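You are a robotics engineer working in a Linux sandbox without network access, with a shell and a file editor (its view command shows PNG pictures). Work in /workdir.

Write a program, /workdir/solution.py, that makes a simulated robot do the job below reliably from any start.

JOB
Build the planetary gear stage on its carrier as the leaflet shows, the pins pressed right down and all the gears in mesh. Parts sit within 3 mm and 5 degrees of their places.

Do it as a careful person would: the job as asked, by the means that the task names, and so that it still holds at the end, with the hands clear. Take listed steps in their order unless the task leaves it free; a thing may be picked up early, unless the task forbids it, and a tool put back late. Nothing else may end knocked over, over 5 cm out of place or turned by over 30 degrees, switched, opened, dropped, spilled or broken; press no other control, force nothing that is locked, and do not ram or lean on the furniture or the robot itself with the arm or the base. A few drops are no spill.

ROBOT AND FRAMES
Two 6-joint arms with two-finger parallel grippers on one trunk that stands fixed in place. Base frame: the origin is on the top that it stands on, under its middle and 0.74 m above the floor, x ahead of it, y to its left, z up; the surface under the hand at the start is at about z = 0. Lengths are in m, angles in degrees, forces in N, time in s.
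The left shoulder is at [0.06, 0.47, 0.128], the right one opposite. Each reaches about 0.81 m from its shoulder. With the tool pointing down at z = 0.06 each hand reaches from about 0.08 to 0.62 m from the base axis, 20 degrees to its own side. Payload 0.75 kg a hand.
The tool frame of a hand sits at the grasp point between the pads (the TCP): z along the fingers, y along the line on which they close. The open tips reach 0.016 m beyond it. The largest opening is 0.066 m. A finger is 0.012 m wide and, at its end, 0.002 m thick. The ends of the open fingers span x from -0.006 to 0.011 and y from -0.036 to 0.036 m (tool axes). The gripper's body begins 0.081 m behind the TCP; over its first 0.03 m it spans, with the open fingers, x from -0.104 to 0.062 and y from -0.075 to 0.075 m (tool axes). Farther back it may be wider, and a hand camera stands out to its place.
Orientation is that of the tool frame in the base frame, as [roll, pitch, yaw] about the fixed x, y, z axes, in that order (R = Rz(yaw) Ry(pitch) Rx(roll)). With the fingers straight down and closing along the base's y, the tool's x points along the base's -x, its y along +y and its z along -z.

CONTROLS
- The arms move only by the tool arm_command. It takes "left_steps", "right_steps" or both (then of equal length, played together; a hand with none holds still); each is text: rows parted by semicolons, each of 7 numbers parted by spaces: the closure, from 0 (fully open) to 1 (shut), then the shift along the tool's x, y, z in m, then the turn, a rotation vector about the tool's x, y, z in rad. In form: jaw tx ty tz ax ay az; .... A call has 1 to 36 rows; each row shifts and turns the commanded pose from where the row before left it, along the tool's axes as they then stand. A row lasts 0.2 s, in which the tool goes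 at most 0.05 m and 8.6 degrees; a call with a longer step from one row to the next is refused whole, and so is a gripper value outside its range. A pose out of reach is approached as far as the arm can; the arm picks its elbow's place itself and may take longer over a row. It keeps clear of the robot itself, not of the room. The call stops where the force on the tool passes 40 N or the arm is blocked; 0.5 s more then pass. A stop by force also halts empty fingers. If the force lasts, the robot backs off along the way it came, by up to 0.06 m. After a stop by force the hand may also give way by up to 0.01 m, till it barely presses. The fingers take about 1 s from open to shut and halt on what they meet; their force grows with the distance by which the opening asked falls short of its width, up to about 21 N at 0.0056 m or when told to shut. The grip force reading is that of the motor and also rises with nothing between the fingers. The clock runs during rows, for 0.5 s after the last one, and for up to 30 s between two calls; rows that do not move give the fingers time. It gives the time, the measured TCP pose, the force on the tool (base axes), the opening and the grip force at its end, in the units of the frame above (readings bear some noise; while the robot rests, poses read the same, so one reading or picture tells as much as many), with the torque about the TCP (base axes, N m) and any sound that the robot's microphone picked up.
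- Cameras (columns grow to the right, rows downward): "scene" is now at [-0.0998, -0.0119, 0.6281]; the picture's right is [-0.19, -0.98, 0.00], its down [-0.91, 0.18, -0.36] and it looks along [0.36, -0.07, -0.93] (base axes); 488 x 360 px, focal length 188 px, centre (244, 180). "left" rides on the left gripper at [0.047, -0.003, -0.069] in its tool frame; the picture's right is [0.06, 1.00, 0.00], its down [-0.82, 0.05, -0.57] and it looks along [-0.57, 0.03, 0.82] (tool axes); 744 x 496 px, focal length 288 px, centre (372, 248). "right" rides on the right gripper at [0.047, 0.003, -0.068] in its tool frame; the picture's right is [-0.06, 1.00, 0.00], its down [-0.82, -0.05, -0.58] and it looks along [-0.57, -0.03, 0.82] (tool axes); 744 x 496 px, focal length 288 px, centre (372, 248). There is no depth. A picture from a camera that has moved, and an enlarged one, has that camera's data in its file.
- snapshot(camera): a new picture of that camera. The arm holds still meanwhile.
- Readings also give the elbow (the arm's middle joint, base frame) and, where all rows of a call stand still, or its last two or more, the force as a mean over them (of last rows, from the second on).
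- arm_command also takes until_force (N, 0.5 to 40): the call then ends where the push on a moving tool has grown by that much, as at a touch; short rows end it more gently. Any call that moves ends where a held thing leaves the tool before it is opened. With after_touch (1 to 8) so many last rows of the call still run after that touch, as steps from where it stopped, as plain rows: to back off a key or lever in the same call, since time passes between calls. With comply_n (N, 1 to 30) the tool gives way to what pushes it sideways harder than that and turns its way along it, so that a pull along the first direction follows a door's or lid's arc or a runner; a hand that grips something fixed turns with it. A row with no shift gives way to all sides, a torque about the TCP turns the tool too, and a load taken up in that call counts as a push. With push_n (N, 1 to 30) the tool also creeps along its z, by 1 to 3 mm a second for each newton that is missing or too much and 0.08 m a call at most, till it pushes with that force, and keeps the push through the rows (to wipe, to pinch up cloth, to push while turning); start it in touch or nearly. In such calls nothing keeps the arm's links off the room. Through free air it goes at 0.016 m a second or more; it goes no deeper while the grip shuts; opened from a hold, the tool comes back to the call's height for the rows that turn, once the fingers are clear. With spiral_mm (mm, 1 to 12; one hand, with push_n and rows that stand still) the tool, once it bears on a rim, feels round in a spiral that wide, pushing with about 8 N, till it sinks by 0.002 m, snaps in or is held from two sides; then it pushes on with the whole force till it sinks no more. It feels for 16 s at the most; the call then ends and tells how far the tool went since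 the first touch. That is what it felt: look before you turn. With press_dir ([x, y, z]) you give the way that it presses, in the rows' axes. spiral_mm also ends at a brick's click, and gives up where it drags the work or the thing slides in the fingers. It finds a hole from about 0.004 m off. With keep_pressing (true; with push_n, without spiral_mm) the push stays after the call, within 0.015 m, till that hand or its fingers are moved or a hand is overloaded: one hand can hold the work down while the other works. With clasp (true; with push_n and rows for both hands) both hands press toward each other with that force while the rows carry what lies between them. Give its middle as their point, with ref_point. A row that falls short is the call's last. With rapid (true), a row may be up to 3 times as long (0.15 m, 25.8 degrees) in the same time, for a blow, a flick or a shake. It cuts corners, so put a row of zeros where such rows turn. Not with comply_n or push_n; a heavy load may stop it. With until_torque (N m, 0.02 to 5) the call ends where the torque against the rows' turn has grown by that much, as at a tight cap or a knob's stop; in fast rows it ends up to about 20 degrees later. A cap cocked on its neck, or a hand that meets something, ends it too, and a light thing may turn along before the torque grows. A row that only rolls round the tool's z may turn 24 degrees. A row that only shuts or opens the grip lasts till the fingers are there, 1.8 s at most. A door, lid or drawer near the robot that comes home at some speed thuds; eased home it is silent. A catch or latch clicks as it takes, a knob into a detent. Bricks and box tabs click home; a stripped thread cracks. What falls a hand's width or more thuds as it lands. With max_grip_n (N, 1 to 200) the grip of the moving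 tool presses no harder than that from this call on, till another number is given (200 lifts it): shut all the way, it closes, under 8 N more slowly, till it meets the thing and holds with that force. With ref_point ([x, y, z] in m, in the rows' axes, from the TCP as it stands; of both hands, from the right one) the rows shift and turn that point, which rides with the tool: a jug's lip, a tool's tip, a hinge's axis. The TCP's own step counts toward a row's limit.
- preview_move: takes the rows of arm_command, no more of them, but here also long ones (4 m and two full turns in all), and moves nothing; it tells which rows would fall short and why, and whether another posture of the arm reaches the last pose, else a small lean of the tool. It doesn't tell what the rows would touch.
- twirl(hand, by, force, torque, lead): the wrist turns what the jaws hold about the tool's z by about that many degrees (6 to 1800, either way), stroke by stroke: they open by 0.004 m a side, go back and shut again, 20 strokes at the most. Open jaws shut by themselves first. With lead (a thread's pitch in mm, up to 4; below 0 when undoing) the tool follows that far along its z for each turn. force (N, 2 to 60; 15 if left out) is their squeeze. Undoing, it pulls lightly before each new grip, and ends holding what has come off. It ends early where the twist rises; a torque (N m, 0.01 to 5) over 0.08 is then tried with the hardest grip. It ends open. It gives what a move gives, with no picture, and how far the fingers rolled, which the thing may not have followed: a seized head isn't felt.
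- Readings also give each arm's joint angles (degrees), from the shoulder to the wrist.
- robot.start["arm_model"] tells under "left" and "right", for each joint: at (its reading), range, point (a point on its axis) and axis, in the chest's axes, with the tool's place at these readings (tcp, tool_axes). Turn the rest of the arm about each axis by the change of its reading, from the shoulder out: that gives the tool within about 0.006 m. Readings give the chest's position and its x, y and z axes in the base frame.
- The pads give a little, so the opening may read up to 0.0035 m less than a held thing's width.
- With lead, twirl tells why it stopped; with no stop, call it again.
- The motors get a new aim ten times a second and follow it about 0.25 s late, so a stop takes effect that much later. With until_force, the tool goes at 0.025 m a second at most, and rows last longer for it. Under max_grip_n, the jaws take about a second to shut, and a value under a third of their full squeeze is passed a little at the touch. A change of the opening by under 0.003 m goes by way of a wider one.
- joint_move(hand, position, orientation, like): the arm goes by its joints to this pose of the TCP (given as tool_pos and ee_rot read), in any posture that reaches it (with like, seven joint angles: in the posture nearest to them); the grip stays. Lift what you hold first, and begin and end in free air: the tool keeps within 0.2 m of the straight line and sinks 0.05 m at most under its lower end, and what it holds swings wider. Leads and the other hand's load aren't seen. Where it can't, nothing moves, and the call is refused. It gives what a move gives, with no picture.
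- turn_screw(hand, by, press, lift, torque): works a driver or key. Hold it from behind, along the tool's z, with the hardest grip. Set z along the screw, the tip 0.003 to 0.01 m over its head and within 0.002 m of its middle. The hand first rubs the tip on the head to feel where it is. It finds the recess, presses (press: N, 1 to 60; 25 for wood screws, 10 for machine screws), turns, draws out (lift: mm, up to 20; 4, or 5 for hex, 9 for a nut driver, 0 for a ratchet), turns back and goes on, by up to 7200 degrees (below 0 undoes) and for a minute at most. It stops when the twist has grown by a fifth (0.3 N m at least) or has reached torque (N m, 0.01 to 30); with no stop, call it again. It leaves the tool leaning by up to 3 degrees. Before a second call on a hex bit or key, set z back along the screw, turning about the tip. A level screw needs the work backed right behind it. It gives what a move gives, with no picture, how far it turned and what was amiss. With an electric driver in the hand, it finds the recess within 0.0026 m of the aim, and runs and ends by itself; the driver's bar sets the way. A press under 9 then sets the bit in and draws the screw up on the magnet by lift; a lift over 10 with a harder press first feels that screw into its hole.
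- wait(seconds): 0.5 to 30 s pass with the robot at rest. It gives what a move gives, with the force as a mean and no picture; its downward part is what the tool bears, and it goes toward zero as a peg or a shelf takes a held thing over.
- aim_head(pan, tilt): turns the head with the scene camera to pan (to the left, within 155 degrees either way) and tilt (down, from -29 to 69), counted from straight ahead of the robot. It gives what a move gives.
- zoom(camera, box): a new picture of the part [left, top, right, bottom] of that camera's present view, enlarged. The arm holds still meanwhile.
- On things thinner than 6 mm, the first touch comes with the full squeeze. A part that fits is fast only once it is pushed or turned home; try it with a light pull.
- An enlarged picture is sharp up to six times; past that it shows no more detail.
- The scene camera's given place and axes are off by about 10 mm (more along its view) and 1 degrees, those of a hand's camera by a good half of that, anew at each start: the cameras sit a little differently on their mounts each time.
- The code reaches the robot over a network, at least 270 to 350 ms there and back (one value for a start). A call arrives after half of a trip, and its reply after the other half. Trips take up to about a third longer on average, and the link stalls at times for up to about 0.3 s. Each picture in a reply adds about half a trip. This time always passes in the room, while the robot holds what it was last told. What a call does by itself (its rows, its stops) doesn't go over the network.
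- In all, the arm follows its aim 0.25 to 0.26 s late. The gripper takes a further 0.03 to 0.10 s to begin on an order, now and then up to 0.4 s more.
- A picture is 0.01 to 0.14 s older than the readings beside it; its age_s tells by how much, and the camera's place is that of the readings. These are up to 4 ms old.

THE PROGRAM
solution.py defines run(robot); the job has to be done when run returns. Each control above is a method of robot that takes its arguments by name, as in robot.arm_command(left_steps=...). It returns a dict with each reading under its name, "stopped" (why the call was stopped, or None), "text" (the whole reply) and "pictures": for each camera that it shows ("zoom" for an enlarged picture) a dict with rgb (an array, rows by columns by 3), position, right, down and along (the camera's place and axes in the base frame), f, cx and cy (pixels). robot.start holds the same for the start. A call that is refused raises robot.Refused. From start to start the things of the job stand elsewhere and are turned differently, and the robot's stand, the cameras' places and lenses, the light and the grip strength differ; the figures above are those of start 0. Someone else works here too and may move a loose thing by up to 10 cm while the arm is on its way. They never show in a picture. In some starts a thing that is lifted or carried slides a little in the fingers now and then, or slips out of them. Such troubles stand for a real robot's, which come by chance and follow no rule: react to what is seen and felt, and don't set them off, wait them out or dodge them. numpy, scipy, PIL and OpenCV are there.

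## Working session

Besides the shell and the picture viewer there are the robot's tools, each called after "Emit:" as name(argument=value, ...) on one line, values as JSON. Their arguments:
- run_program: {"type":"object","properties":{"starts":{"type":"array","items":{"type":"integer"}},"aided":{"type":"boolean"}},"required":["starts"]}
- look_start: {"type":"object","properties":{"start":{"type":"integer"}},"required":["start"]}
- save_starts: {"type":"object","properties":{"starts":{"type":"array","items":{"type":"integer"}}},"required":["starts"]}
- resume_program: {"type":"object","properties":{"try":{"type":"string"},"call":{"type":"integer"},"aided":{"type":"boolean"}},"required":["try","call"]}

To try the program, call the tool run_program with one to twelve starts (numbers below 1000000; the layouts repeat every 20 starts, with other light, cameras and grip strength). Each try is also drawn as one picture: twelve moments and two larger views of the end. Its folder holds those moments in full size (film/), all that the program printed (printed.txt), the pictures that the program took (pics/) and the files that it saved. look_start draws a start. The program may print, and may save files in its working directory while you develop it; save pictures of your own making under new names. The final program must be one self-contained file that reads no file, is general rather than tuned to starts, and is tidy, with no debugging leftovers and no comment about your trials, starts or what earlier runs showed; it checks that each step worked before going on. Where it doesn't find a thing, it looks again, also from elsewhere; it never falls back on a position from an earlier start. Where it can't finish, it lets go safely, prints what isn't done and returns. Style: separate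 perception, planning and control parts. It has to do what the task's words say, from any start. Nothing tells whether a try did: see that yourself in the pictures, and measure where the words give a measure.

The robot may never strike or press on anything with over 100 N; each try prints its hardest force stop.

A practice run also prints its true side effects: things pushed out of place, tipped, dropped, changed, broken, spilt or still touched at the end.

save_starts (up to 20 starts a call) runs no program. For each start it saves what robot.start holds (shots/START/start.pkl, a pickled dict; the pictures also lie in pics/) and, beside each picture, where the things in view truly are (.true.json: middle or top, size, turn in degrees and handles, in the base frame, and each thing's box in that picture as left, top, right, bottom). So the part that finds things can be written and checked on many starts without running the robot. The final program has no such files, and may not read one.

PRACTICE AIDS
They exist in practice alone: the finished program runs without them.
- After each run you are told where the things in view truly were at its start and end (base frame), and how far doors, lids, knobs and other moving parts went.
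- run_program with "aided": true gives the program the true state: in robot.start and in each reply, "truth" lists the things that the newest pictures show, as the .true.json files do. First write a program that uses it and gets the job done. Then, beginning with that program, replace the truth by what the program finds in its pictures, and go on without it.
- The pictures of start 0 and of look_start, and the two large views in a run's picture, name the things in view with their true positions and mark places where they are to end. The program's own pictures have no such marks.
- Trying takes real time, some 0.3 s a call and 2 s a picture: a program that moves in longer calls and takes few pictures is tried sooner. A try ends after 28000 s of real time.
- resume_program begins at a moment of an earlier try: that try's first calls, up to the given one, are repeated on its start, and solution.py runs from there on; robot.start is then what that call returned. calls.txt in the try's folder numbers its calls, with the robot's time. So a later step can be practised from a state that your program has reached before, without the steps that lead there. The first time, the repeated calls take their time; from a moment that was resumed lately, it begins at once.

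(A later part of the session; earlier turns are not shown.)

```bash
cd /workdir; cat src/a_geom.py src/b_edges.py
```

```text
import itertools
import math

import cv2
import numpy as np
from scipy.ndimage import median_filter
from scipy.spatial import ConvexHull
from scipy.spatial.transform import Rotation

MM = 1e-3
DEG = math.pi / 180
UP = np.array([0.0, 0.0, 1.0])


# ======================================================================================
# Geometry: poses are 4 x 4 matrices, lengths are in metres, angles in radians
# ======================================================================================

def rot(vector):
    return cv2.Rodrigues(np.array(vector, float).reshape(3, 1))[0]


def about_y(a):
    c, s = math.cos(a), math.sin(a)
    return np.array([[c, 0, s], [0, 1, 0], [-s, 0, c]])


def about_z(a):
    c, s = math.cos(a), math.sin(a)
    return np.array([[c, -s, 0], [s, c, 0], [0, 0, 1]])


def rotvec(matrix):
    return Rotation.from_matrix(matrix[:3, :3]).as_rotvec()


def pose(position=(0, 0, 0), rotation=None):
    T = np.eye(4)
    T[:3, 3] = position
    if rotation is not None:
        T[:3, :3] = rotation
    return T


def upright(x, y, z=0.0, yaw=0.0):
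    return pose((x, y, z), about_z(yaw))


def inverse(T):
    return pose(-T[:3, :3].T @ T[:3, 3], T[:3, :3].T)


def carry(T, points):
    return np.asarray(points, float) @ T[:3, :3].T + T[:3, 3]


def nudged(T, step):
    """T shifted by step[:3] and turned about its own origin by step[3:], both in the outer frame."""
    return pose(T[:3, 3] + step[:3], rot(step[3:]) @ T[:3, :3])


def difference(A, B):
    """The step that nudges B to A."""
    return np.r_[A[:3, 3] - B[:3, 3], rotvec(A[:3, :3] @ B[:3, :3].T)]


def raised(T, height):
    return nudged(T, np.r_[UP * height, 0, 0, 0])


def unit(v):
    return v / np.maximum(np.linalg.norm(v, axis=-1, keepdims=True), 1e-12)


def heading(angle):
    return np.array([math.cos(angle), math.sin(angle), 0.0])


def bearing(v):
    return math.atan2(v[1], v[0])


def wrap(angle, period=2 * math.pi):
    return (angle + period / 2) % period - period / 2


def lean(T):
    """Angle between the z axis of a pose and the vertical."""
    return math.acos(np.clip(T[2, 2], -1, 1))


def turn_between(a, b):
    axis = np.cross(a, b)
    return rot(unit(axis) * math.atan2(np.linalg.norm(axis), a @ b))


def levelled(T, height=0.0):
    """The upright pose that shares with T the point at this height on its axis."""
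    R = turn_between(T[:3, 2], UP) @ T[:3, :3]
    return pose(carry(T, UP * height) - UP * height, R)


def ease(share):
    return 0.5 - 0.5 * math.cos(math.pi * share)


# ======================================================================================
# Perception: edge models and their fit to pictures
# ======================================================================================

# What an edge looks like when crossed outward: the change of (brightness, warmth).
ANY, DARKER, LIGHTER, BLUER = (0, 0), (-1, 0), (1, 0), (0, -1)


class Shape:
    """Sample points on the edges of a thing, with the solids that can hide them."""

    def __init__(self, enough=0.42):
        self.enough = enough                # the score from which a fit counts
        self.samples = np.zeros((0, 12))    # point, tangent, outward direction, look, weight
        self.barrels = []                   # round walls, whose outline depends on the view
        self.tubes = []
        self.blocks = []                    # convex solids, as the planes that bound them

    def add(self, points, tangents, outward, look, weight):
        n = len(points)
        block = np.c_[points, np.broadcast_to(tangents, (n, 3)), np.broadcast_to(outward, (n, 3)),
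                      np.tile([*look, weight], (n, 1))]
        self.samples = np.r_[self.samples, block]

    def circle(self, radius, z, look=ANY, at=(0, 0), count=36, weight=1.0, arc=(0, 2 * math.pi), facing=0.0):
        a = arc[0] + (np.arange(count) + 0.5) / count * (arc[1] - arc[0])
        out = np.c_[np.cos(a), np.sin(a), 0 * a]
        self.add(radius * out + [at[0], at[1], z], np.cross(UP, out), out + facing * UP, look, weight)

    def line(self, a, b, outward, look=ANY, count=10, weight=1.0):
        a, b = np.array(a, float), np.array(b, float)
        s = (np.arange(count)[:, None] + 0.5) / count
        self.add(a + s * (b - a), unit(b - a), outward, look, weight)

    def barrel(self, radius, z0, z1, look=ANY, at=(0, 0), count=8, weight=1.0):
        self.barrels.append((np.array(at[:2], float), radius, z0, z1, look, count, weight))

    def tube(self, inner, outer, z0, z1, at=(0, 0)):
        self.tubes.append((np.array(at[:2], float), inner, outer, z0, z1))

    def block(self, corners):
        self.blocks.append(np.unique(ConvexHull(corners).equations.round(6), axis=0))

    def prism(self, outline, z0, z1):
        self.block([(c[0], c[1], z) for c in outline for z in (z0, z1)])

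    def distance(self, points):
        """A lower bound of each point's distance from the solids; negative inside them."""
        nearest = np.full(len(points), np.inf)
        for at, inner, outer, z0, z1 in self.tubes:
            r = np.linalg.norm(points[:, :2] - at, axis=1)
            beside = np.maximum(r - outer, inner - r) if inner else r - outer
            over = np.maximum(points[:, 2] - z1, z0 - points[:, 2])
            nearest = np.minimum(nearest, np.where(np.minimum(beside, over) > 0, np.hypot(beside, over),
                                                   np.maximum(beside, over)))
        for planes in self.blocks:
            nearest = np.minimum(nearest, (points @ planes[:, :3].T + planes[:, 3]).max(1))
        return nearest

    def in_metres(self):
        """Scales a shape that was drawn in millimetres."""
        self.samples[:, :3] *= MM
        self.barrels = [(at * MM, r * MM, z0 * MM, z1 * MM, *rest) for at, r, z0, z1, *rest in self.barrels]
        self.tubes = [tuple(value * MM for value in tube) for tube in self.tubes]
        self.blocks = [planes * [1, 1, 1, MM] for planes in self.blocks]
        return self

    def seen_from(self, eye):
        """All edge samples for a camera at eye (in the shape's frame)."""
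        outline = Shape()
        for at, radius, z0, z1, look, count, weight in self.barrels:
            to_eye = eye[:2] - at
            distance = np.linalg.norm(to_eye)
            if distance > 1.3 * radius:
                for side in (-1, 1):
                    out = heading(bearing(to_eye) + side * math.acos(radius / distance))
                    foot = np.r_[at, 0] + radius * out
                    outline.line(foot + UP * z0, foot + UP * z1, out, look, count, weight)
        return np.r_[self.samples, outline.samples]

    def hides(self, points, eye, grow):
        """Which points the solids, grown by a margin, hide from eye (all in the shape's frame)."""
        ray = eye - points
        hidden = np.zeros(len(points), bool)
        rise = np.where(np.abs(ray[:, 2]) < 1e-9, 1e-9, ray[:, 2])
        run = np.maximum((ray[:, :2] ** 2).sum(1), 1e-12)
        for at, inner, outer, z0, z1 in self.tubes:
            a, b = (z0 - grow - points[:, 2]) / rise, (z1 + grow - points[:, 2]) / rise
            near, far = np.maximum(np.minimum(a, b), 0), np.minimum(np.maximum(a, b), 1)
            offset = points[:, :2] - at
            closest = np.clip(-(offset * ray[:, :2]).sum(1) / run, near, far)
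            radii = [np.linalg.norm(offset + t[:, None] * ray[:, :2], axis=1) for t in (closest, near, far)]
            hidden |= (far > near) & (radii[0] < outer + grow) & (np.maximum(radii[1], radii[2]) > inner - grow)
        for planes in self.blocks:
            height = points @ planes[:, :3].T + planes[:, 3] - grow
            slope = ray @ planes[:, :3].T
            slope[np.abs(slope) < 1e-12] = 1e-12
            t = -height / slope
            near = np.maximum(np.where(slope < 0, t, -np.inf).max(1), 0)
            far = np.minimum(np.where(slope > 0, t, np.inf).min(1), 1)
            hidden |= far > near
        return hidden


class View:
    """A picture, with its brightness and warmth gradients."""

    def __init__(self, picture):
        self.picture, self.rgb = picture, np.ascontiguousarray(picture["rgb"][:, :, :3])
        self.f = float(picture["f"])
        self.centre = np.array([picture["cx"], picture["cy"]], float) - 0.5
        self.size = np.array(self.rgb.shape[1::-1])
        axes = np.array([picture["right"], picture["down"], picture["along"]], float).T
        self.reported = pose(picture["position"], Rotation.from_matrix(axes).as_matrix())
        level = self.rgb.astype(np.float32) + 20
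        self.channels = np.dstack([level.mean(2), 0.7 * np.log(level[..., 0] / level[..., 2])])
        self._gradients = {}

    def reduced(self, f):
        """The same view at a focal length of no more than f."""
        s = min(f / self.f, 1)
        return View(dict(self.picture, rgb=cv2.resize(self.rgb, None, fx=s, fy=s, interpolation=cv2.INTER_AREA),
                         **{key: self.picture[key] * s for key in ("f", "cx", "cy")}))

    def gradients(self, blur):
        """Gradients scaled to the size of a step; that of brightness is relative to its surroundings."""
        if blur not in self._gradients:
            smooth = cv2.GaussianBlur(self.channels, (0, 0), blur)
            g = np.dstack([cv2.Sobel(smooth, -1, 1, 0), cv2.Sobel(smooth, -1, 0, 1)])
            g[..., ::2] /= cv2.GaussianBlur(self.channels[..., 0], (0, 0), 3 + 2 * blur)[..., None]
            self._gradients[blur] = g * (2.5 * math.hypot(blur, 0.9) / 8)
        return self._gradients[blur]

    def pixels(self, points):
        """Pixels of points given in the camera's frame."""
        return points[..., :2] / np.maximum(points[..., 2:], 1e-3) * self.f + self.centre

    def rays(self, pixels):
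        flat = (np.atleast_2d(pixels) - self.centre) / self.f
        return np.c_[flat, np.ones(len(flat))]

    def contains(self, pixels, margin=3):
        return ((pixels > margin) & (pixels < self.size - 1 - margin)).all(-1)

    def sample(self, image, pixels):
        return cv2.remap(image, pixels.astype(np.float32), None, cv2.INTER_LINEAR)

    def edge_strength(self, pixels, normals, looks, blur):
        """How much the picture at pixels (n x m x 2) looks like the n expected edges."""
        g = self.sample(self.gradients(blur), pixels)
        nx, ny = normals[:, 0, None, None], normals[:, 1, None, None]
        across, along = g[..., :2] * nx + g[..., 2:] * ny, g[..., :2] * ny - g[..., 2:] * nx
        signed = (across * looks[:, None, :]).sum(2)
        strength = np.where(looks.any(1)[:, None], signed, np.linalg.norm(across, axis=2))
        return strength - 0.5 * np.linalg.norm(along, axis=2)


def saturate(strength):
    strength = np.maximum(strength - 0.02, 0)
    return strength / (strength + 0.06)


class Outline:
    """The edges of placed shapes that a view shows. Poses here are in the camera's frame."""

    def __init__(self, view, placed, blockers=()):
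        blocks = []
        for shape, T in placed:
            s = shape.seen_from(inverse(T)[:3, 3])
            R = T[:3, :3]
            blocks.append(np.c_[carry(T, s[:, :3]), s[:, 3:6] @ R.T, s[:, 6:9] @ R.T, s[:, 9:]])
        s = np.vstack(blocks)
        s = s[(s[:, 2] > 0.01) & view.contains(view.pixels(s[:, :3]))]
        for shape, T, grow in [(shape, T, -0.3 * MM) for shape, T in placed] + list(blockers):
            back = inverse(T)
            s = s[~shape.hides(carry(back, s[:, :3]), back[:3, 3], grow)]
        self.view, self.points, self.looks, self.weights = view, s[:, :3], s[:, 9:11], s[:, 11]
        self.pixels = view.pixels(self.points)
        tangents = unit(view.pixels(self.points + 1e-5 * s[:, 3:6]) - self.pixels)
        normals = tangents[:, ::-1] * [1, -1]
        outward = ((view.pixels(self.points + 1e-5 * s[:, 6:9]) - self.pixels) * normals).sum(1)
        self.normals = normals * np.where(outward < 0, -1, 1)[:, None]

    def __len__(self):
        return len(self.points)

    def find_edges(self, reach):
        """Looks across every sample for edges within reach (pixels); keeps the best few."""
        step = max(0.5, reach / 14)
        blur = 0.8 if step < 0.9 else 1.5 if step < 1.8 else 3.0
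        s = np.arange(-reach - step, reach + 1.5 * step, step)
        spots = self.pixels[:, None] + s[None, :, None] * self.normals[:, None]
        g = self.view.edge_strength(spots, self.normals, self.looks, blur)
        left, mid, right = g[:, :-2], g[:, 1:-1], g[:, 2:]
        peak = (mid > left) & (mid >= right) & self.view.contains(spots[:, 1:-1], 1)
        offset = s[1:-1] + step * 0.5 * (left - right) / np.minimum(left - 2 * mid + right, -1e-9)
        quality = np.where(peak, saturate(mid), 0)
        best = np.argsort(-quality, axis=1)[:, :4]
        self.offsets, self.quality = np.take_along_axis(offset, best, 1), np.take_along_axis(quality, best, 1)

    def misfit(self, moved, spread):
        """Distance from each moved sample to its likeliest edge, and how much to trust that edge."""
        gap = self.offsets - ((self.view.pixels(moved) - self.pixels) * self.normals).sum(1)[:, None]
        trust = self.quality / (1 + (gap / spread) ** 2) ** 2
        best = trust.argmax(1)[:, None]
        return np.take_along_axis(gap, best, 1)[:, 0], np.take_along_axis(trust, best, 1)[:, 0]

    def slopes(self, moved):
        """Change of each sample's pixel across its edge with its position."""
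        flat = moved[:, :2] / moved[:, 2:]
        return np.c_[self.normals, -(self.normals * flat).sum(1)] * self.view.f / moved[:, 2:]

    def best_shifts(self, reach, keep, steps=22):
        """The shifts of the whole outline, in pixels, that lay it best on the picture's edges, and how well."""
        step = max(1.0, reach / steps)
        blur = 0.8 if step < 1.2 else 1.5 if step < 2.6 else 3.0
        s = np.arange(-reach, reach + step / 2, step)
        shifts = np.stack(np.meshgrid(s, s), -1).reshape(-1, 2)
        use = slice(None, None, 1 + len(self) // (9 * steps))
        g = self.view.edge_strength(self.pixels[use, None] + shifts, self.normals[use], self.looks[use], blur)
        score = (self.weights[use] @ saturate(g)).reshape(len(s), -1).astype(np.float32)
        peaks = np.flatnonzero(score >= cv2.dilate(score, np.ones((5, 5))))
        peaks = peaks[np.argsort(-score.ravel()[peaks])[:keep]]
        return shifts[peaks], score.ravel()[peaks] / self.weights[use].sum()


class Fit:
    """A fitted pose with its covariance, the share of its edges that were found, and their count."""

    def __init__(self, T, covariance=None, score=0.0, count=0):
        self.T, self.covariance, self.score, self.count = T, covariance, score, count


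def outline_in(view, camera, members, T, blockers):
    back = inverse(camera)
    return Outline(view, [(shape, back @ T @ P) for shape, P in members],
                   [(shape, back @ P, grow) for shape, P, grow in blockers])


def refine(sights, members, start, guess, covariance, blockers, reaches):
    """Moves a rigid group of shapes from start onto the edges in sights, which are (view, camera pose).

    members are (shape, pose in the group); guess and covariance are the prior on the group's pose;
    blockers are (shape, pose, margin) of things that only hide; reaches are angles at the camera.
    """
    prior = np.linalg.inv(covariance)
    T = start
    for reach in reaches:
        outlines = [(outline_in(view, camera, members, T, blockers), camera) for view, camera in sights]
        if min(len(o) for o, _ in outlines) < 10:
            return Fit(guess, covariance)
        for o, _ in outlines:
            o.find_edges(max(reach * o.view.f, 2.5))
        undo = inverse(T)
        for share in (0.7, 0.5, 0.35, 0.25, 0.25):
            information, pull = prior.copy(), prior @ difference(guess, T)
            for o, camera in outlines:
                width = max(share * reach * o.view.f, 0.8)
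                moved = carry(inverse(camera) @ T @ undo @ camera, o.points)
                gap, trust = o.misfit(moved, width)
                slope = o.slopes(moved) @ camera[:3, :3].T
                rows = np.c_[slope, np.cross(carry(camera, moved) - T[:3, 3], slope)]
                weighted = rows.T * (trust * o.weights / width ** 2)
                information += weighted @ rows
                pull += weighted @ gap
            T = nudged(T, np.linalg.solve(information, pull))
    scores = []
    for o, camera in outlines:
        trust = o.misfit(carry(inverse(camera) @ T @ undo @ camera, o.points), max(2.0, o.view.f / 300))[1]
        scores.append(np.average(trust, weights=o.weights))
    return Fit(T, np.linalg.inv(information), min(scores), min(o.weights.sum() for o, _ in outlines))


def shifted_starts(view, camera, members, start, covariance, blockers, search, keep):
    """Poses near start whose outlines, shifted across the view by up to search, match it best."""
    outline = outline_in(view, camera, members, start, blockers)
    if len(outline) < 10:
        return []
    slope = outline.slopes(outline.points) @ camera[:3, :3].T
    rows = np.c_[slope, np.cross(carry(camera, outline.points) - start[:3, 3], slope)]
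    gain = np.linalg.solve(np.linalg.inv(covariance) + rows.T @ rows / 100, rows.T / 100)
    return [nudged(start, gain @ (outline.normals @ shift)) for shift in outline.best_shifts(search * view.f, keep)[0]]


def fit_shapes(sights, members, guess, covariance, blockers=(), search=0.0, reach=0.02, draws=0):
    """The best refinement from the guess, from so many draws of the prior, and from shifts of these."""
    reaches = [r for r in (reach, reach / 2, reach / 4) if r > 0.006] + [0.005, 0.004]
    steps = np.random.default_rng(0).standard_normal((draws // 2, 6)) @ np.linalg.cholesky(covariance).T
    starts = [guess] + [nudged(guess, sign * step) for step in steps for sign in (1, -1)]
    if search:
        starts = [guess] + [T for start in starts for T in shifted_starts(
            *sights[0], members, start, covariance, blockers, search, 2 if draws else 4)]
    fits = [refine(sights, members, start, guess, covariance, blockers, reaches) for start in starts]
    most = max(max(fit.count for fit in fits), 1)
    return max(fits, key=lambda fit: fit.score * math.sqrt(fit.count / most))


def spread(shift, turn, rise=None, spin=None):
    """Covariance of a pose from the deviations of its level shift, tilt, rise and spin."""
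    rise, spin = shift if rise is None else rise, turn if spin is None else spin
    return np.diag(np.array([shift, shift, rise, turn, turn, spin]) ** 2 + 1e-14)
```

```bash
cd /workdir; cat src/c_parts.py src/d_scene.py
```

```text
# ======================================================================================
# Perception: the things of the job, drawn in millimetres, standing on their origins
# ======================================================================================

STATIONS = [33 * MM * heading(k * 120 * DEG) for k in range(3)]     # the carrier's outer holes
RACK_SLOTS = np.array([(-69, 0, 4), (-27, 0, 4), (15, 0, 4), (69, 0, 6)]) * MM      # three pins, then the sun
FINGERTIP = np.array([3.0, 0.0, 18.0]) * MM                         # between the tips, in the hand's frame
PAD = FINGERTIP - 4 * MM * UP                                       # where the fingers hold things
WIDEST = 66 * MM


def pin_shape():
    s = Shape()
    s.circle(4.9, 40, count=20)
    s.circle(6, 38.6, count=20)
    s.circle(6, 0.7, count=32)
    s.barrel(6, 2, 38, count=14)
    s.tube(0, 6, 0.5, 38.8)
    return s.in_metres()


def bush_shape():
    s = Shape()
    s.circle(12, 1.4, count=40)
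    s.circle(12, 0.6, BLUER, count=40)
    s.circle(9, 15.6, count=28)
    s.circle(8.3, 16.5, count=28)
    s.circle(6.65, 16.5, LIGHTER, count=24)
    s.circle(6.2, 15.9, count=16)
    s.barrel(9, 3, 15, count=5)
    s.tube(6.1, 9, 0, 15.8)
    s.tube(6.1, 12, 0, 1.6)
    return s.in_metres()


def planet_shape():
    s = Shape()
    s.circle(15.4, 14, count=54)
    s.circle(9.95, 14)
    s.circle(9.2, 13.2, count=24)
    s.circle(9.2, 1.0, count=24)
    s.tube(9.2, 19.2, 0.5, 12)
    s.tube(9.2, 15.5, 0.5, 13.4)
    return s.in_metres()


def sun_shape():
    s = Shape()
    s.circle(4.55, 60, count=20)
    s.circle(6, 58.3, count=20)
    s.barrel(6, 27, 58, count=12)
    s.circle(12.4, 26, DARKER, count=45)
    s.tube(0, 6, 26, 58.5)
    s.tube(0, 16.2, 12, 24)
    s.tube(0, 5, 0, 12)
    return s.in_metres()


def ring_shape():
    s = Shape()
    s.circle(62, 13.4, count=90)
    s.circle(62, 1.0, LIGHTER, count=90)
    s.circle(54.35, 14, count=90)
    s.tube(49.5, 62, 0, 13.5)
    return s.in_metres()


def plate_shape():
    s = Shape()
    rim = []
    for k in range(3):
        here, beyond, out = (heading((k * 120 + turn) * DEG) for turn in (0, 120, 60))
        for radius, z in ((12.3, 5.2), (11.4, 6.2)):
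            s.circle(radius, z, at=33 * here, count=8, arc=((k * 120 - 60) * DEG, (k * 120 + 60) * DEG))
            s.line(33 * here + radius * out + z * UP, 33 * beyond + radius * out + z * UP, out, count=16)
        s.circle(6.7, 6.0, at=33 * here, count=20)
        rim += [33 * here + 12.3 * heading((k * 120 + turn) * DEG) for turn in (-60, -20, 20, 60)]
    s.circle(13.85, 19.8)
    s.circle(6.85, 20, count=24)
    s.barrel(13.9, 8, 18, count=4)
    s.prism(rim, 0, 5.2)
    s.tube(6.2, 13.9, 0, 19.3)
    return s.in_metres()


def lying_pin_shape():
    """Lying steel mirrors the bench at its sides: what shows is a warm band, narrower than the part."""
    s = Shape(enough=0.28)
    s.barrel(5, 2, 38, BLUER, count=18)
    s.circle(4.6, 39.7, BLUER, count=24, facing=3)
    s.circle(4.6, 0.3, BLUER, count=24, facing=-3)
    s.tube(0, 5, 0.3, 39.7)
    return s.in_metres()


def lying_bush_shape():
    s = Shape()
    s.barrel(9, 3, 15.5, BLUER, count=10)
    s.circle(8.5, 16.4, BLUER, count=28, facing=3)
    s.circle(11.8, 0.1, BLUER, count=40, facing=-3)
    s.circle(12, 1.6, count=40)
    s.circle(6.2, 0, count=16)
    s.circle(6.65, 16.5, count=16)
    s.tube(6.1, 9, 0, 15.8)
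    s.tube(6.1, 12, 0, 1.6)
    return s.in_metres()


def lying_sun_shape():
    s = Shape(enough=0.28)
    s.barrel(5, 28, 58, BLUER, count=16)
    s.barrel(15.9, 14, 24, BLUER, count=6)
    s.barrel(4.2, 1.5, 11, BLUER, count=5)
    s.circle(4.8, 59.2, BLUER, count=20, facing=3)
    s.circle(4.2, 0.6, BLUER, count=12, facing=-3)
    s.circle(12.4, 26, count=24)
    s.tube(0, 5, 26, 59.2)
    s.tube(0, 15.1, 13, 25)
    s.tube(0, 4.2, 0.6, 12)
    return s.in_metres()


def fixture_shape():
    """The base plate with its three posts, and the carrier; its x axis points at an outer hole."""
    s = Shape()
    s.circle(45.05, 26, count=70)
    s.circle(45.95, 24.7, DARKER, count=70)
    s.tube(0, 45.8, 10, 24.6)
    for at, bore in [((0, 0), 5.1)] + [(station / MM, 6.08) for station in STATIONS]:
        s.circle(bore, 24.7, LIGHTER, at=at, count=20)
        s.circle(bore + 0.95, 26, at=at, count=14)
    for k in range(3):
        u = heading((k * 120 + 60) * DEG)
        v = np.cross(UP, u)
        top = [52.8 * u - 9.1 * v, 74.2 * u - 9.1 * v, 74.2 * u + 9.1 * v, 52.8 * u + 9.1 * v]
        for a, b, out in zip(top, np.roll(top, -1, 0), (-v, u, v, -u)):
            s.line(a + 0.12 * (b - a) + 26.9 * UP, b + 0.12 * (a - b) + 26.9 * UP, out, count=7)
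        s.prism(top, 10, 26.9)
        s.circle(3.97, 34.05, at=66.4 * u, count=12)
        s.tube(0, 3.9, 27, 34, at=66.4 * u)
        s.tube(0, 2, 34, 38, at=66.4 * u)
    for k in range(4):
        u, v = heading(k * 90 * DEG), heading((k + 1) * 90 * DEG)
        s.line(81.45 * u - 70 * v + 9.8 * UP, 81.45 * u + 70 * v + 9.8 * UP, u, count=24)
        s.circle(4.55, 10.5, LIGHTER, at=68.1 * (u + v), count=12)
    s.prism([(x, y) for x in (-81.6, 81.6) for y in (-81.6, 81.6)], -10, 9.5)
    return s.in_metres()


def rack_shape():
    s = Shape()
    for side in (-1, 1):
        s.line((-85, 16 * side, 15.5), (85, 16 * side, 15.5), (0, side, 0), DARKER, count=40)
        s.line((89 * side, -11, 15.5), (89 * side, 11, 15.5), (side, 0, 0), DARKER, count=8)
        s.circle(4.6, 6.5, LIGHTER, at=(97 * side, 0), count=12)
    for slot in RACK_SLOTS[:3]:
        s.circle(7.25, 15.6, LIGHTER, at=slot / MM, count=16)
    s.prism([(x, y) for x in (-89, 89) for y in (-16, 16)], 0, 15.6)
    s.prism([(x, y) for x in (-104, 104) for y in (-17, 17)], 0, 5)
    return s.in_metres()


def finger_corners(width, z):
    """Corners of both fingers' sections at a height z along the hand, in metres."""
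    back = FINGERTIP[2] - z
    return np.array([[(x, side * (width / 2 + y), z) for x in (-2 * MM - 0.363 * back, 8 * MM + 0.189 * back)
                      for y in (0.1 * back, 1.5 * MM + 0.478 * back)] for side in (-1, 1)])


def finger_shape(width):
    s = Shape()
    tips, middles, roots = (finger_corners(width, z * MM) for z in (18, -17, -60))
    for side, tip, middle, root in zip((-1, 1), tips, middles, roots):
        s.line(tip[0], tip[2], UP, LIGHTER, count=12)
        s.line(tip[2] + [0, side * 0.4 * MM, 0], tip[3] - [0, side * 0.4 * MM, 0], (1, 0, 0), LIGHTER, 3, 2)
        s.line(tip[0], middle[0], (-1, 0, 0), LIGHTER, count=24)
        s.line(tip[3], tip[3] + 0.85 * (middle[3] - tip[3]), (0.3, side, 0.5), LIGHTER, count=24)
        s.block(np.r_[tip, root])
        s.block(np.r_[middle, root, root + [0, side * 0.06, 0]])
    return s


def stand_shape():
    """The robot's foot, the pole that leans back from it to the head, and the bases of both arms."""
    s = Shape()
    s.tube(0, 50, 0, 55)
    s.tube(0, 38, 55, 110)
    s.block([22 * heading(k * 45 * DEG) + centre for k in range(8) for centre in ((0, 0, 100), (-85, 0, 520))])
    for side in (-1, 1):
        centre = np.array([60, 470 * side, 0])
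        for out in (heading(-side * 90 * DEG), heading(-side * 135 * DEG)):
            along = 36 * np.cross(UP, out)
            s.line(centre + 102 * out - along, centre + 102 * out + along, out, LIGHTER, count=30)
        s.prism([centre + 109 * heading((22.5 + 45 * k) * DEG) for k in range(8)], 0, 22)
        s.prism([centre + (x, y, 0) for x in (-200, 0) for y in (-50, 50)], 0, 70)
        s.tube(0, 70, 22, 170, at=centre)
    return s.in_metres()


class Teeth:
    """The flat ridges at the height z on a gear's tooth ends, between two radii.

    A gear's phase is count times its turn on the carrier, plus offset. Gears of like phase mesh.
    """

    def __init__(self, count, z, inner, outer, offset=0.0):
        angles = np.linspace(0, 2 * math.pi, 24 * abs(count), endpoint=False)
        self.count = count
        self.points = np.array([r * heading(a) + z * UP for r in np.linspace(inner, outer, 4) for a in angles]) * MM
        self.phases = np.tile(count * angles + offset, 4)


class Kind:
    """A kind of part, with its measures given in millimetres.

    The fingers hold it by a wall of the given width, whose middle is wall from its axis, with their
    tips at the height grip. In the stage it stands at the height seat. It is clear of all at hover
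    above that, and on its way down it has to find its guides at the heights gates, turned right
    within play. period is the turn that brings it onto itself (0 for a round part). After a fall
    it may rest at about one of its leans (in degrees), and has the shape lying if it has toppled.
    """

    def __init__(self, name, shape, radius, height, width, grip, seat, hover, gates, play, leans, lying=None,
                 wall=0.0, period=0.0, teeth=None):
        self.name, self.shape, self.lying = name, shape, lying
        self.period, self.play, self.teeth = period, play, teeth
        self.radius, self.height, self.width = radius * MM, height * MM, width * MM
        self.grip, self.seat, self.hover, self.wall = grip * MM, seat * MM, hover * MM, wall * MM
        self.gates, self.leans = np.array(gates) * MM, np.array(leans) * DEG
        self.opening = self.width + 20 * MM
        self.middle = pose(UP * self.height / 2)

    def shape_at(self, T):
        return self.lying if self.lying and lean(T) > 35 * DEG else self.shape

    def resting_poses(self):
        """Poses of its middle for the ways in which it can rest on the origin."""
        for angle in self.leans:
            rise = max(outer * math.sin(angle) + (self.height / 2 - z) * math.cos(angle)
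                       for _, _, outer, *ends in self.shape.tubes for z in ends)
            ways = np.linspace(0, 2 * math.pi, max(round(32 * math.sin(angle)), 1), endpoint=False)
            for way, spin in itertools.product(ways, np.arange(0, self.period, 12 * DEG) if self.period else [0]):
                yield pose(UP * rise, about_z(way) @ about_y(angle) @ about_z(spin - way))


PIN = Kind("pin", pin_shape(), 6, 40, width=12, grip=21, seat=14, hover=30, gates=[12], play=4 * DEG,
           leans=[0, 90], lying=lying_pin_shape())
BUSH = Kind("bush", bush_shape(), 12, 16.5, width=18, grip=6, seat=26, hover=40, gates=[28], play=4 * DEG,
            leans=[0, 25, 60, 102], lying=lying_bush_shape())
PLANET = Kind("planet", planet_shape(), 19.5, 14, width=38.5, grip=4, seat=28, hover=37, gates=[14.5], play=3 * DEG,
              leans=[0, 18, 36], teeth=Teeth(18, 14, 16.1, 18.6, math.pi))
RING = Kind("ring", ring_shape(), 62, 14, width=12.5, grip=3, seat=28, hover=26, gates=[14], play=1.2 * DEG,
            leans=[0, 10, 20], wall=55.7, teeth=Teeth(51, 14, 51, 53.8))
SUN = Kind("sun", sun_shape(), 16.5, 60, width=12, grip=42, seat=16, hover=32, gates=[14, 10], play=3 * DEG,
           leans=[0, 45, 80, 107], lying=lying_sun_shape(), teeth=Teeth(-15, 26, 13.1, 15.4))
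PLATE = Kind("plate", plate_shape(), 45.3, 20, width=27.8, grip=9, seat=42.5, hover=45, gates=[33.5, 11.5],
             play=1.2 * DEG, leans=[0, 13], period=120 * DEG)
FIXTURE, RACK, STAND = fixture_shape(), rack_shape(), stand_shape()

# The parts in the leaflet's order, each with its place on the carrier.
LEAFLET = ([(kind, station) for kind in (PIN, BUSH, PLANET) for station in STATIONS]
           + [(kind, np.zeros(3)) for kind in (RING, SUN, PLATE)])


# ======================================================================================
# Perception: finding things in the head camera's view of the bench
# ======================================================================================

BENCH_AREA = np.array([[-0.18, -0.54], [0.43, 0.54]])


def stitch(pictures):
    """One picture from enlarged parts of the same view."""
    f = min(p["f"] for p in pictures)
    low = np.min([np.array([-p["cx"], -p["cy"]]) / p["f"] for p in pictures], 0)
    high = np.max([(np.array(p["rgb"].shape[1::-1]) - [p["cx"], p["cy"]]) / p["f"] for p in pictures], 0)
    (width, height), (cx, cy) = ((high - low) * f).astype(int), -low * f
    rgb = np.empty((height, width, 3), np.uint8)
    rgb[:] = np.median(np.vstack([p["rgb"][::8, ::8, :3].reshape(-1, 3) for p in pictures]), 0)
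    for p in pictures:
        s = f / p["f"]
        placing = np.array([[s, 0, cx - 0.5 - s * (p["cx"] - 0.5)], [0, s, cy - 0.5 - s * (p["cy"] - 0.5)]])
        cv2.warpAffine(np.ascontiguousarray(p["rgb"][:, :, :3]), placing, (width, height), rgb,
                       cv2.INTER_LINEAR, cv2.BORDER_TRANSPARENT)
    return dict(pictures[0], rgb=rgb, f=f, cx=cx, cy=cy)


class Overview:
    """A view of the whole bench. Things are sought by their plan and confirmed by their edges."""

    CELL = 2 * MM

    def __init__(self, view):
        eye = pose(view.reported[:3, 3])
        stand = fit_shapes([(view, view.reported)], [(STAND, inverse(eye))], eye, spread(12 * MM, 1.2 * DEG, 16 * MM),
                           search=0.09, reach=0.03, draws=8)
        self.view, self.camera, self.score = view, eye @ inverse(stand.T) @ view.reported, stand.score
        self.grid = np.stack(np.meshgrid(*[np.arange(a, b, self.CELL) for a, b in BENCH_AREA.T], indexing="ij"), -1)
        smooth = cv2.GaussianBlur(view.channels, (0, 0), 1.0)
        smooth[..., 0] = np.log(smooth[..., 0])
        self.lighter, self.warmer = np.moveaxis(smooth - self.bare_bench(smooth), 2, 0)
        self.foreign = np.clip(np.maximum((self.warmer - 0.02) / 0.06, (-0.3 - self.lighter) / 0.3), 0, 1)

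    def bare_bench(self, image):
        """What the image would be with nothing on the bench."""
        middle = self.plan(image, 0)[50:-50, 90:-90]
        coarse = cv2.resize(image, None, fx=0.1, fy=0.1, interpolation=cv2.INTER_AREA)
        usual = np.median(middle, (0, 1))
        coarse[(np.abs(coarse - usual) > [0.4, 0.13]).any(2)] = usual
        return cv2.resize(median_filter(coarse, (15, 15, 1)), image.shape[1::-1])

    def plan(self, image, z):
        """The image as seen from above, for things at the height z."""
        points = np.dstack([self.grid, np.full(self.grid.shape[:2], z)])
        return self.view.sample(image.astype(np.float32), self.view.pixels(carry(inverse(self.camera), points)))

    def likely_places(self, shape, z, yaws, count):
        """Poses at which the shape's section at z lies on something foreign, with bare bench around it."""
        plan = self.plan(self.foreign, z)
        s = np.arange(-50, 51) * self.CELL
        cells = np.stack(np.meshgrid(s, s, [z], indexing="ij"), -1).reshape(-1, 3)
        scores = []
        for yaw in yaws:
            gap = shape.distance(cells @ about_z(yaw)).reshape(len(s), -1)
            inside, around = gap < 0, (gap > 2 * MM) & (gap < 8 * MM)
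            scores.append(cv2.filter2D(plan, -1, (inside / inside.sum() - 0.7 * around / around.sum()).astype(np.float32)))
        best = np.max(scores, 0)
        peaks = np.argwhere((best >= cv2.dilate(best, np.ones((11, 11)))) & (best > 0.3))
        peaks = sorted(map(tuple, peaks), key=lambda cell: -best[cell])[:count]
        return [upright(*self.grid[cell], 0, yaws[np.argmax([score[cell] for score in scores])]) for cell in peaks]

    def find(self, members, z, period=0.0, count=4, blockers=()):
        """Fits of a group whose first shape's section at z repeats after the turn period; the best first."""
        yaws = np.arange(0, period, 4 * DEG) if period else [0.0]
        turns = np.arange(0, 6.28, period) if period else [0.0]
        fits = []
        for T in self.likely_places(members[0][0], z, yaws, count):
            guesses = [T @ upright(0, 0, 0, turn) for turn in turns]
            prior = spread(4 * MM, 0.5 * DEG, 2 * MM, 4 * DEG if period else 0)
            fit = max((fit_shapes([(self.view, self.camera)], members, guess, prior, blockers, search=0.015, reach=0.008)
                       for guess in guesses), key=lambda fit: fit.score)
            fits.append(Fit(self.on_bench(fit.T, z), fit.covariance, fit.score, fit.count))
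        return sorted(fits, key=lambda fit: -fit.score)

    def on_bench(self, T, z):
        """The upright pose on the bench that looks like T."""
        eye, seen = self.camera[:3, 3], carry(T, UP * z)
        x, y, _ = eye + (seen - eye) * (eye[2] - z) / (eye[2] - seen[2])
        return upright(x, y, 0, bearing(T[:3, 0]))

    def strange_spots(self, things):
        """The middles of the warm patches that the placed things don't account for; the largest first."""
        z = 14 * MM
        strange = self.plan(self.warmer, z) > 0.05
        for shape, T in things + [(STAND, pose())]:
            back, cells = inverse(T), self.grid[strange]
            strange[strange] = ~shape.hides(carry(back, np.c_[cells, np.full(len(cells), z)]),
                                            (back @ self.camera)[:3, 3], 4 * MM)
        strange = cv2.morphologyEx(strange.astype(np.uint8), cv2.MORPH_OPEN, np.ones((3, 3)))
        count, labels = cv2.connectedComponents(strange)
        patches = sorted((self.grid[labels == k] for k in range(1, count)), key=len, reverse=True)
        return [np.r_[patch.mean(0), 0] for patch in patches if np.ptp(patch, axis=0).max() < 0.15]

    def leaflet(self):
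        """A solid around the printed tent card: the large, light patches with much detail on them."""
        light = self.plan((self.warmer > 0.06) & (self.lighter > -0.16), 0) > 0.5
        detail = self.plan(np.linalg.norm(self.view.gradients(0.8)[..., ::2], axis=2) > 0.15, 0)
        card = Shape()
        for contour in cv2.findContours(light.astype(np.uint8), cv2.RETR_EXTERNAL, cv2.CHAIN_APPROX_SIMPLE)[0]:
            hull = cv2.convexHull(contour)[:, 0]
            inside = cv2.erode(cv2.fillConvexPoly(np.zeros(light.shape, np.uint8), hull, 1), np.ones((5, 5))) > 0
            foot = self.grid[hull[:, 1], hull[:, 0]]
            at_border = (np.abs(foot[:, 0, None] - BENCH_AREA[:, 0]) < 0.02).any()
            if at_border and np.ptp(foot[:, 1]) > 0.1 and inside.any() and detail[inside].mean() > 0.06:
                away = np.array([np.sign(foot[:, 0].mean()), 0])
                card.block([(*(corner + back * away), z) for corner in foot for back, z in ((0, 0), (0.09, 0.27), (0.2, 0))])
        return card
```

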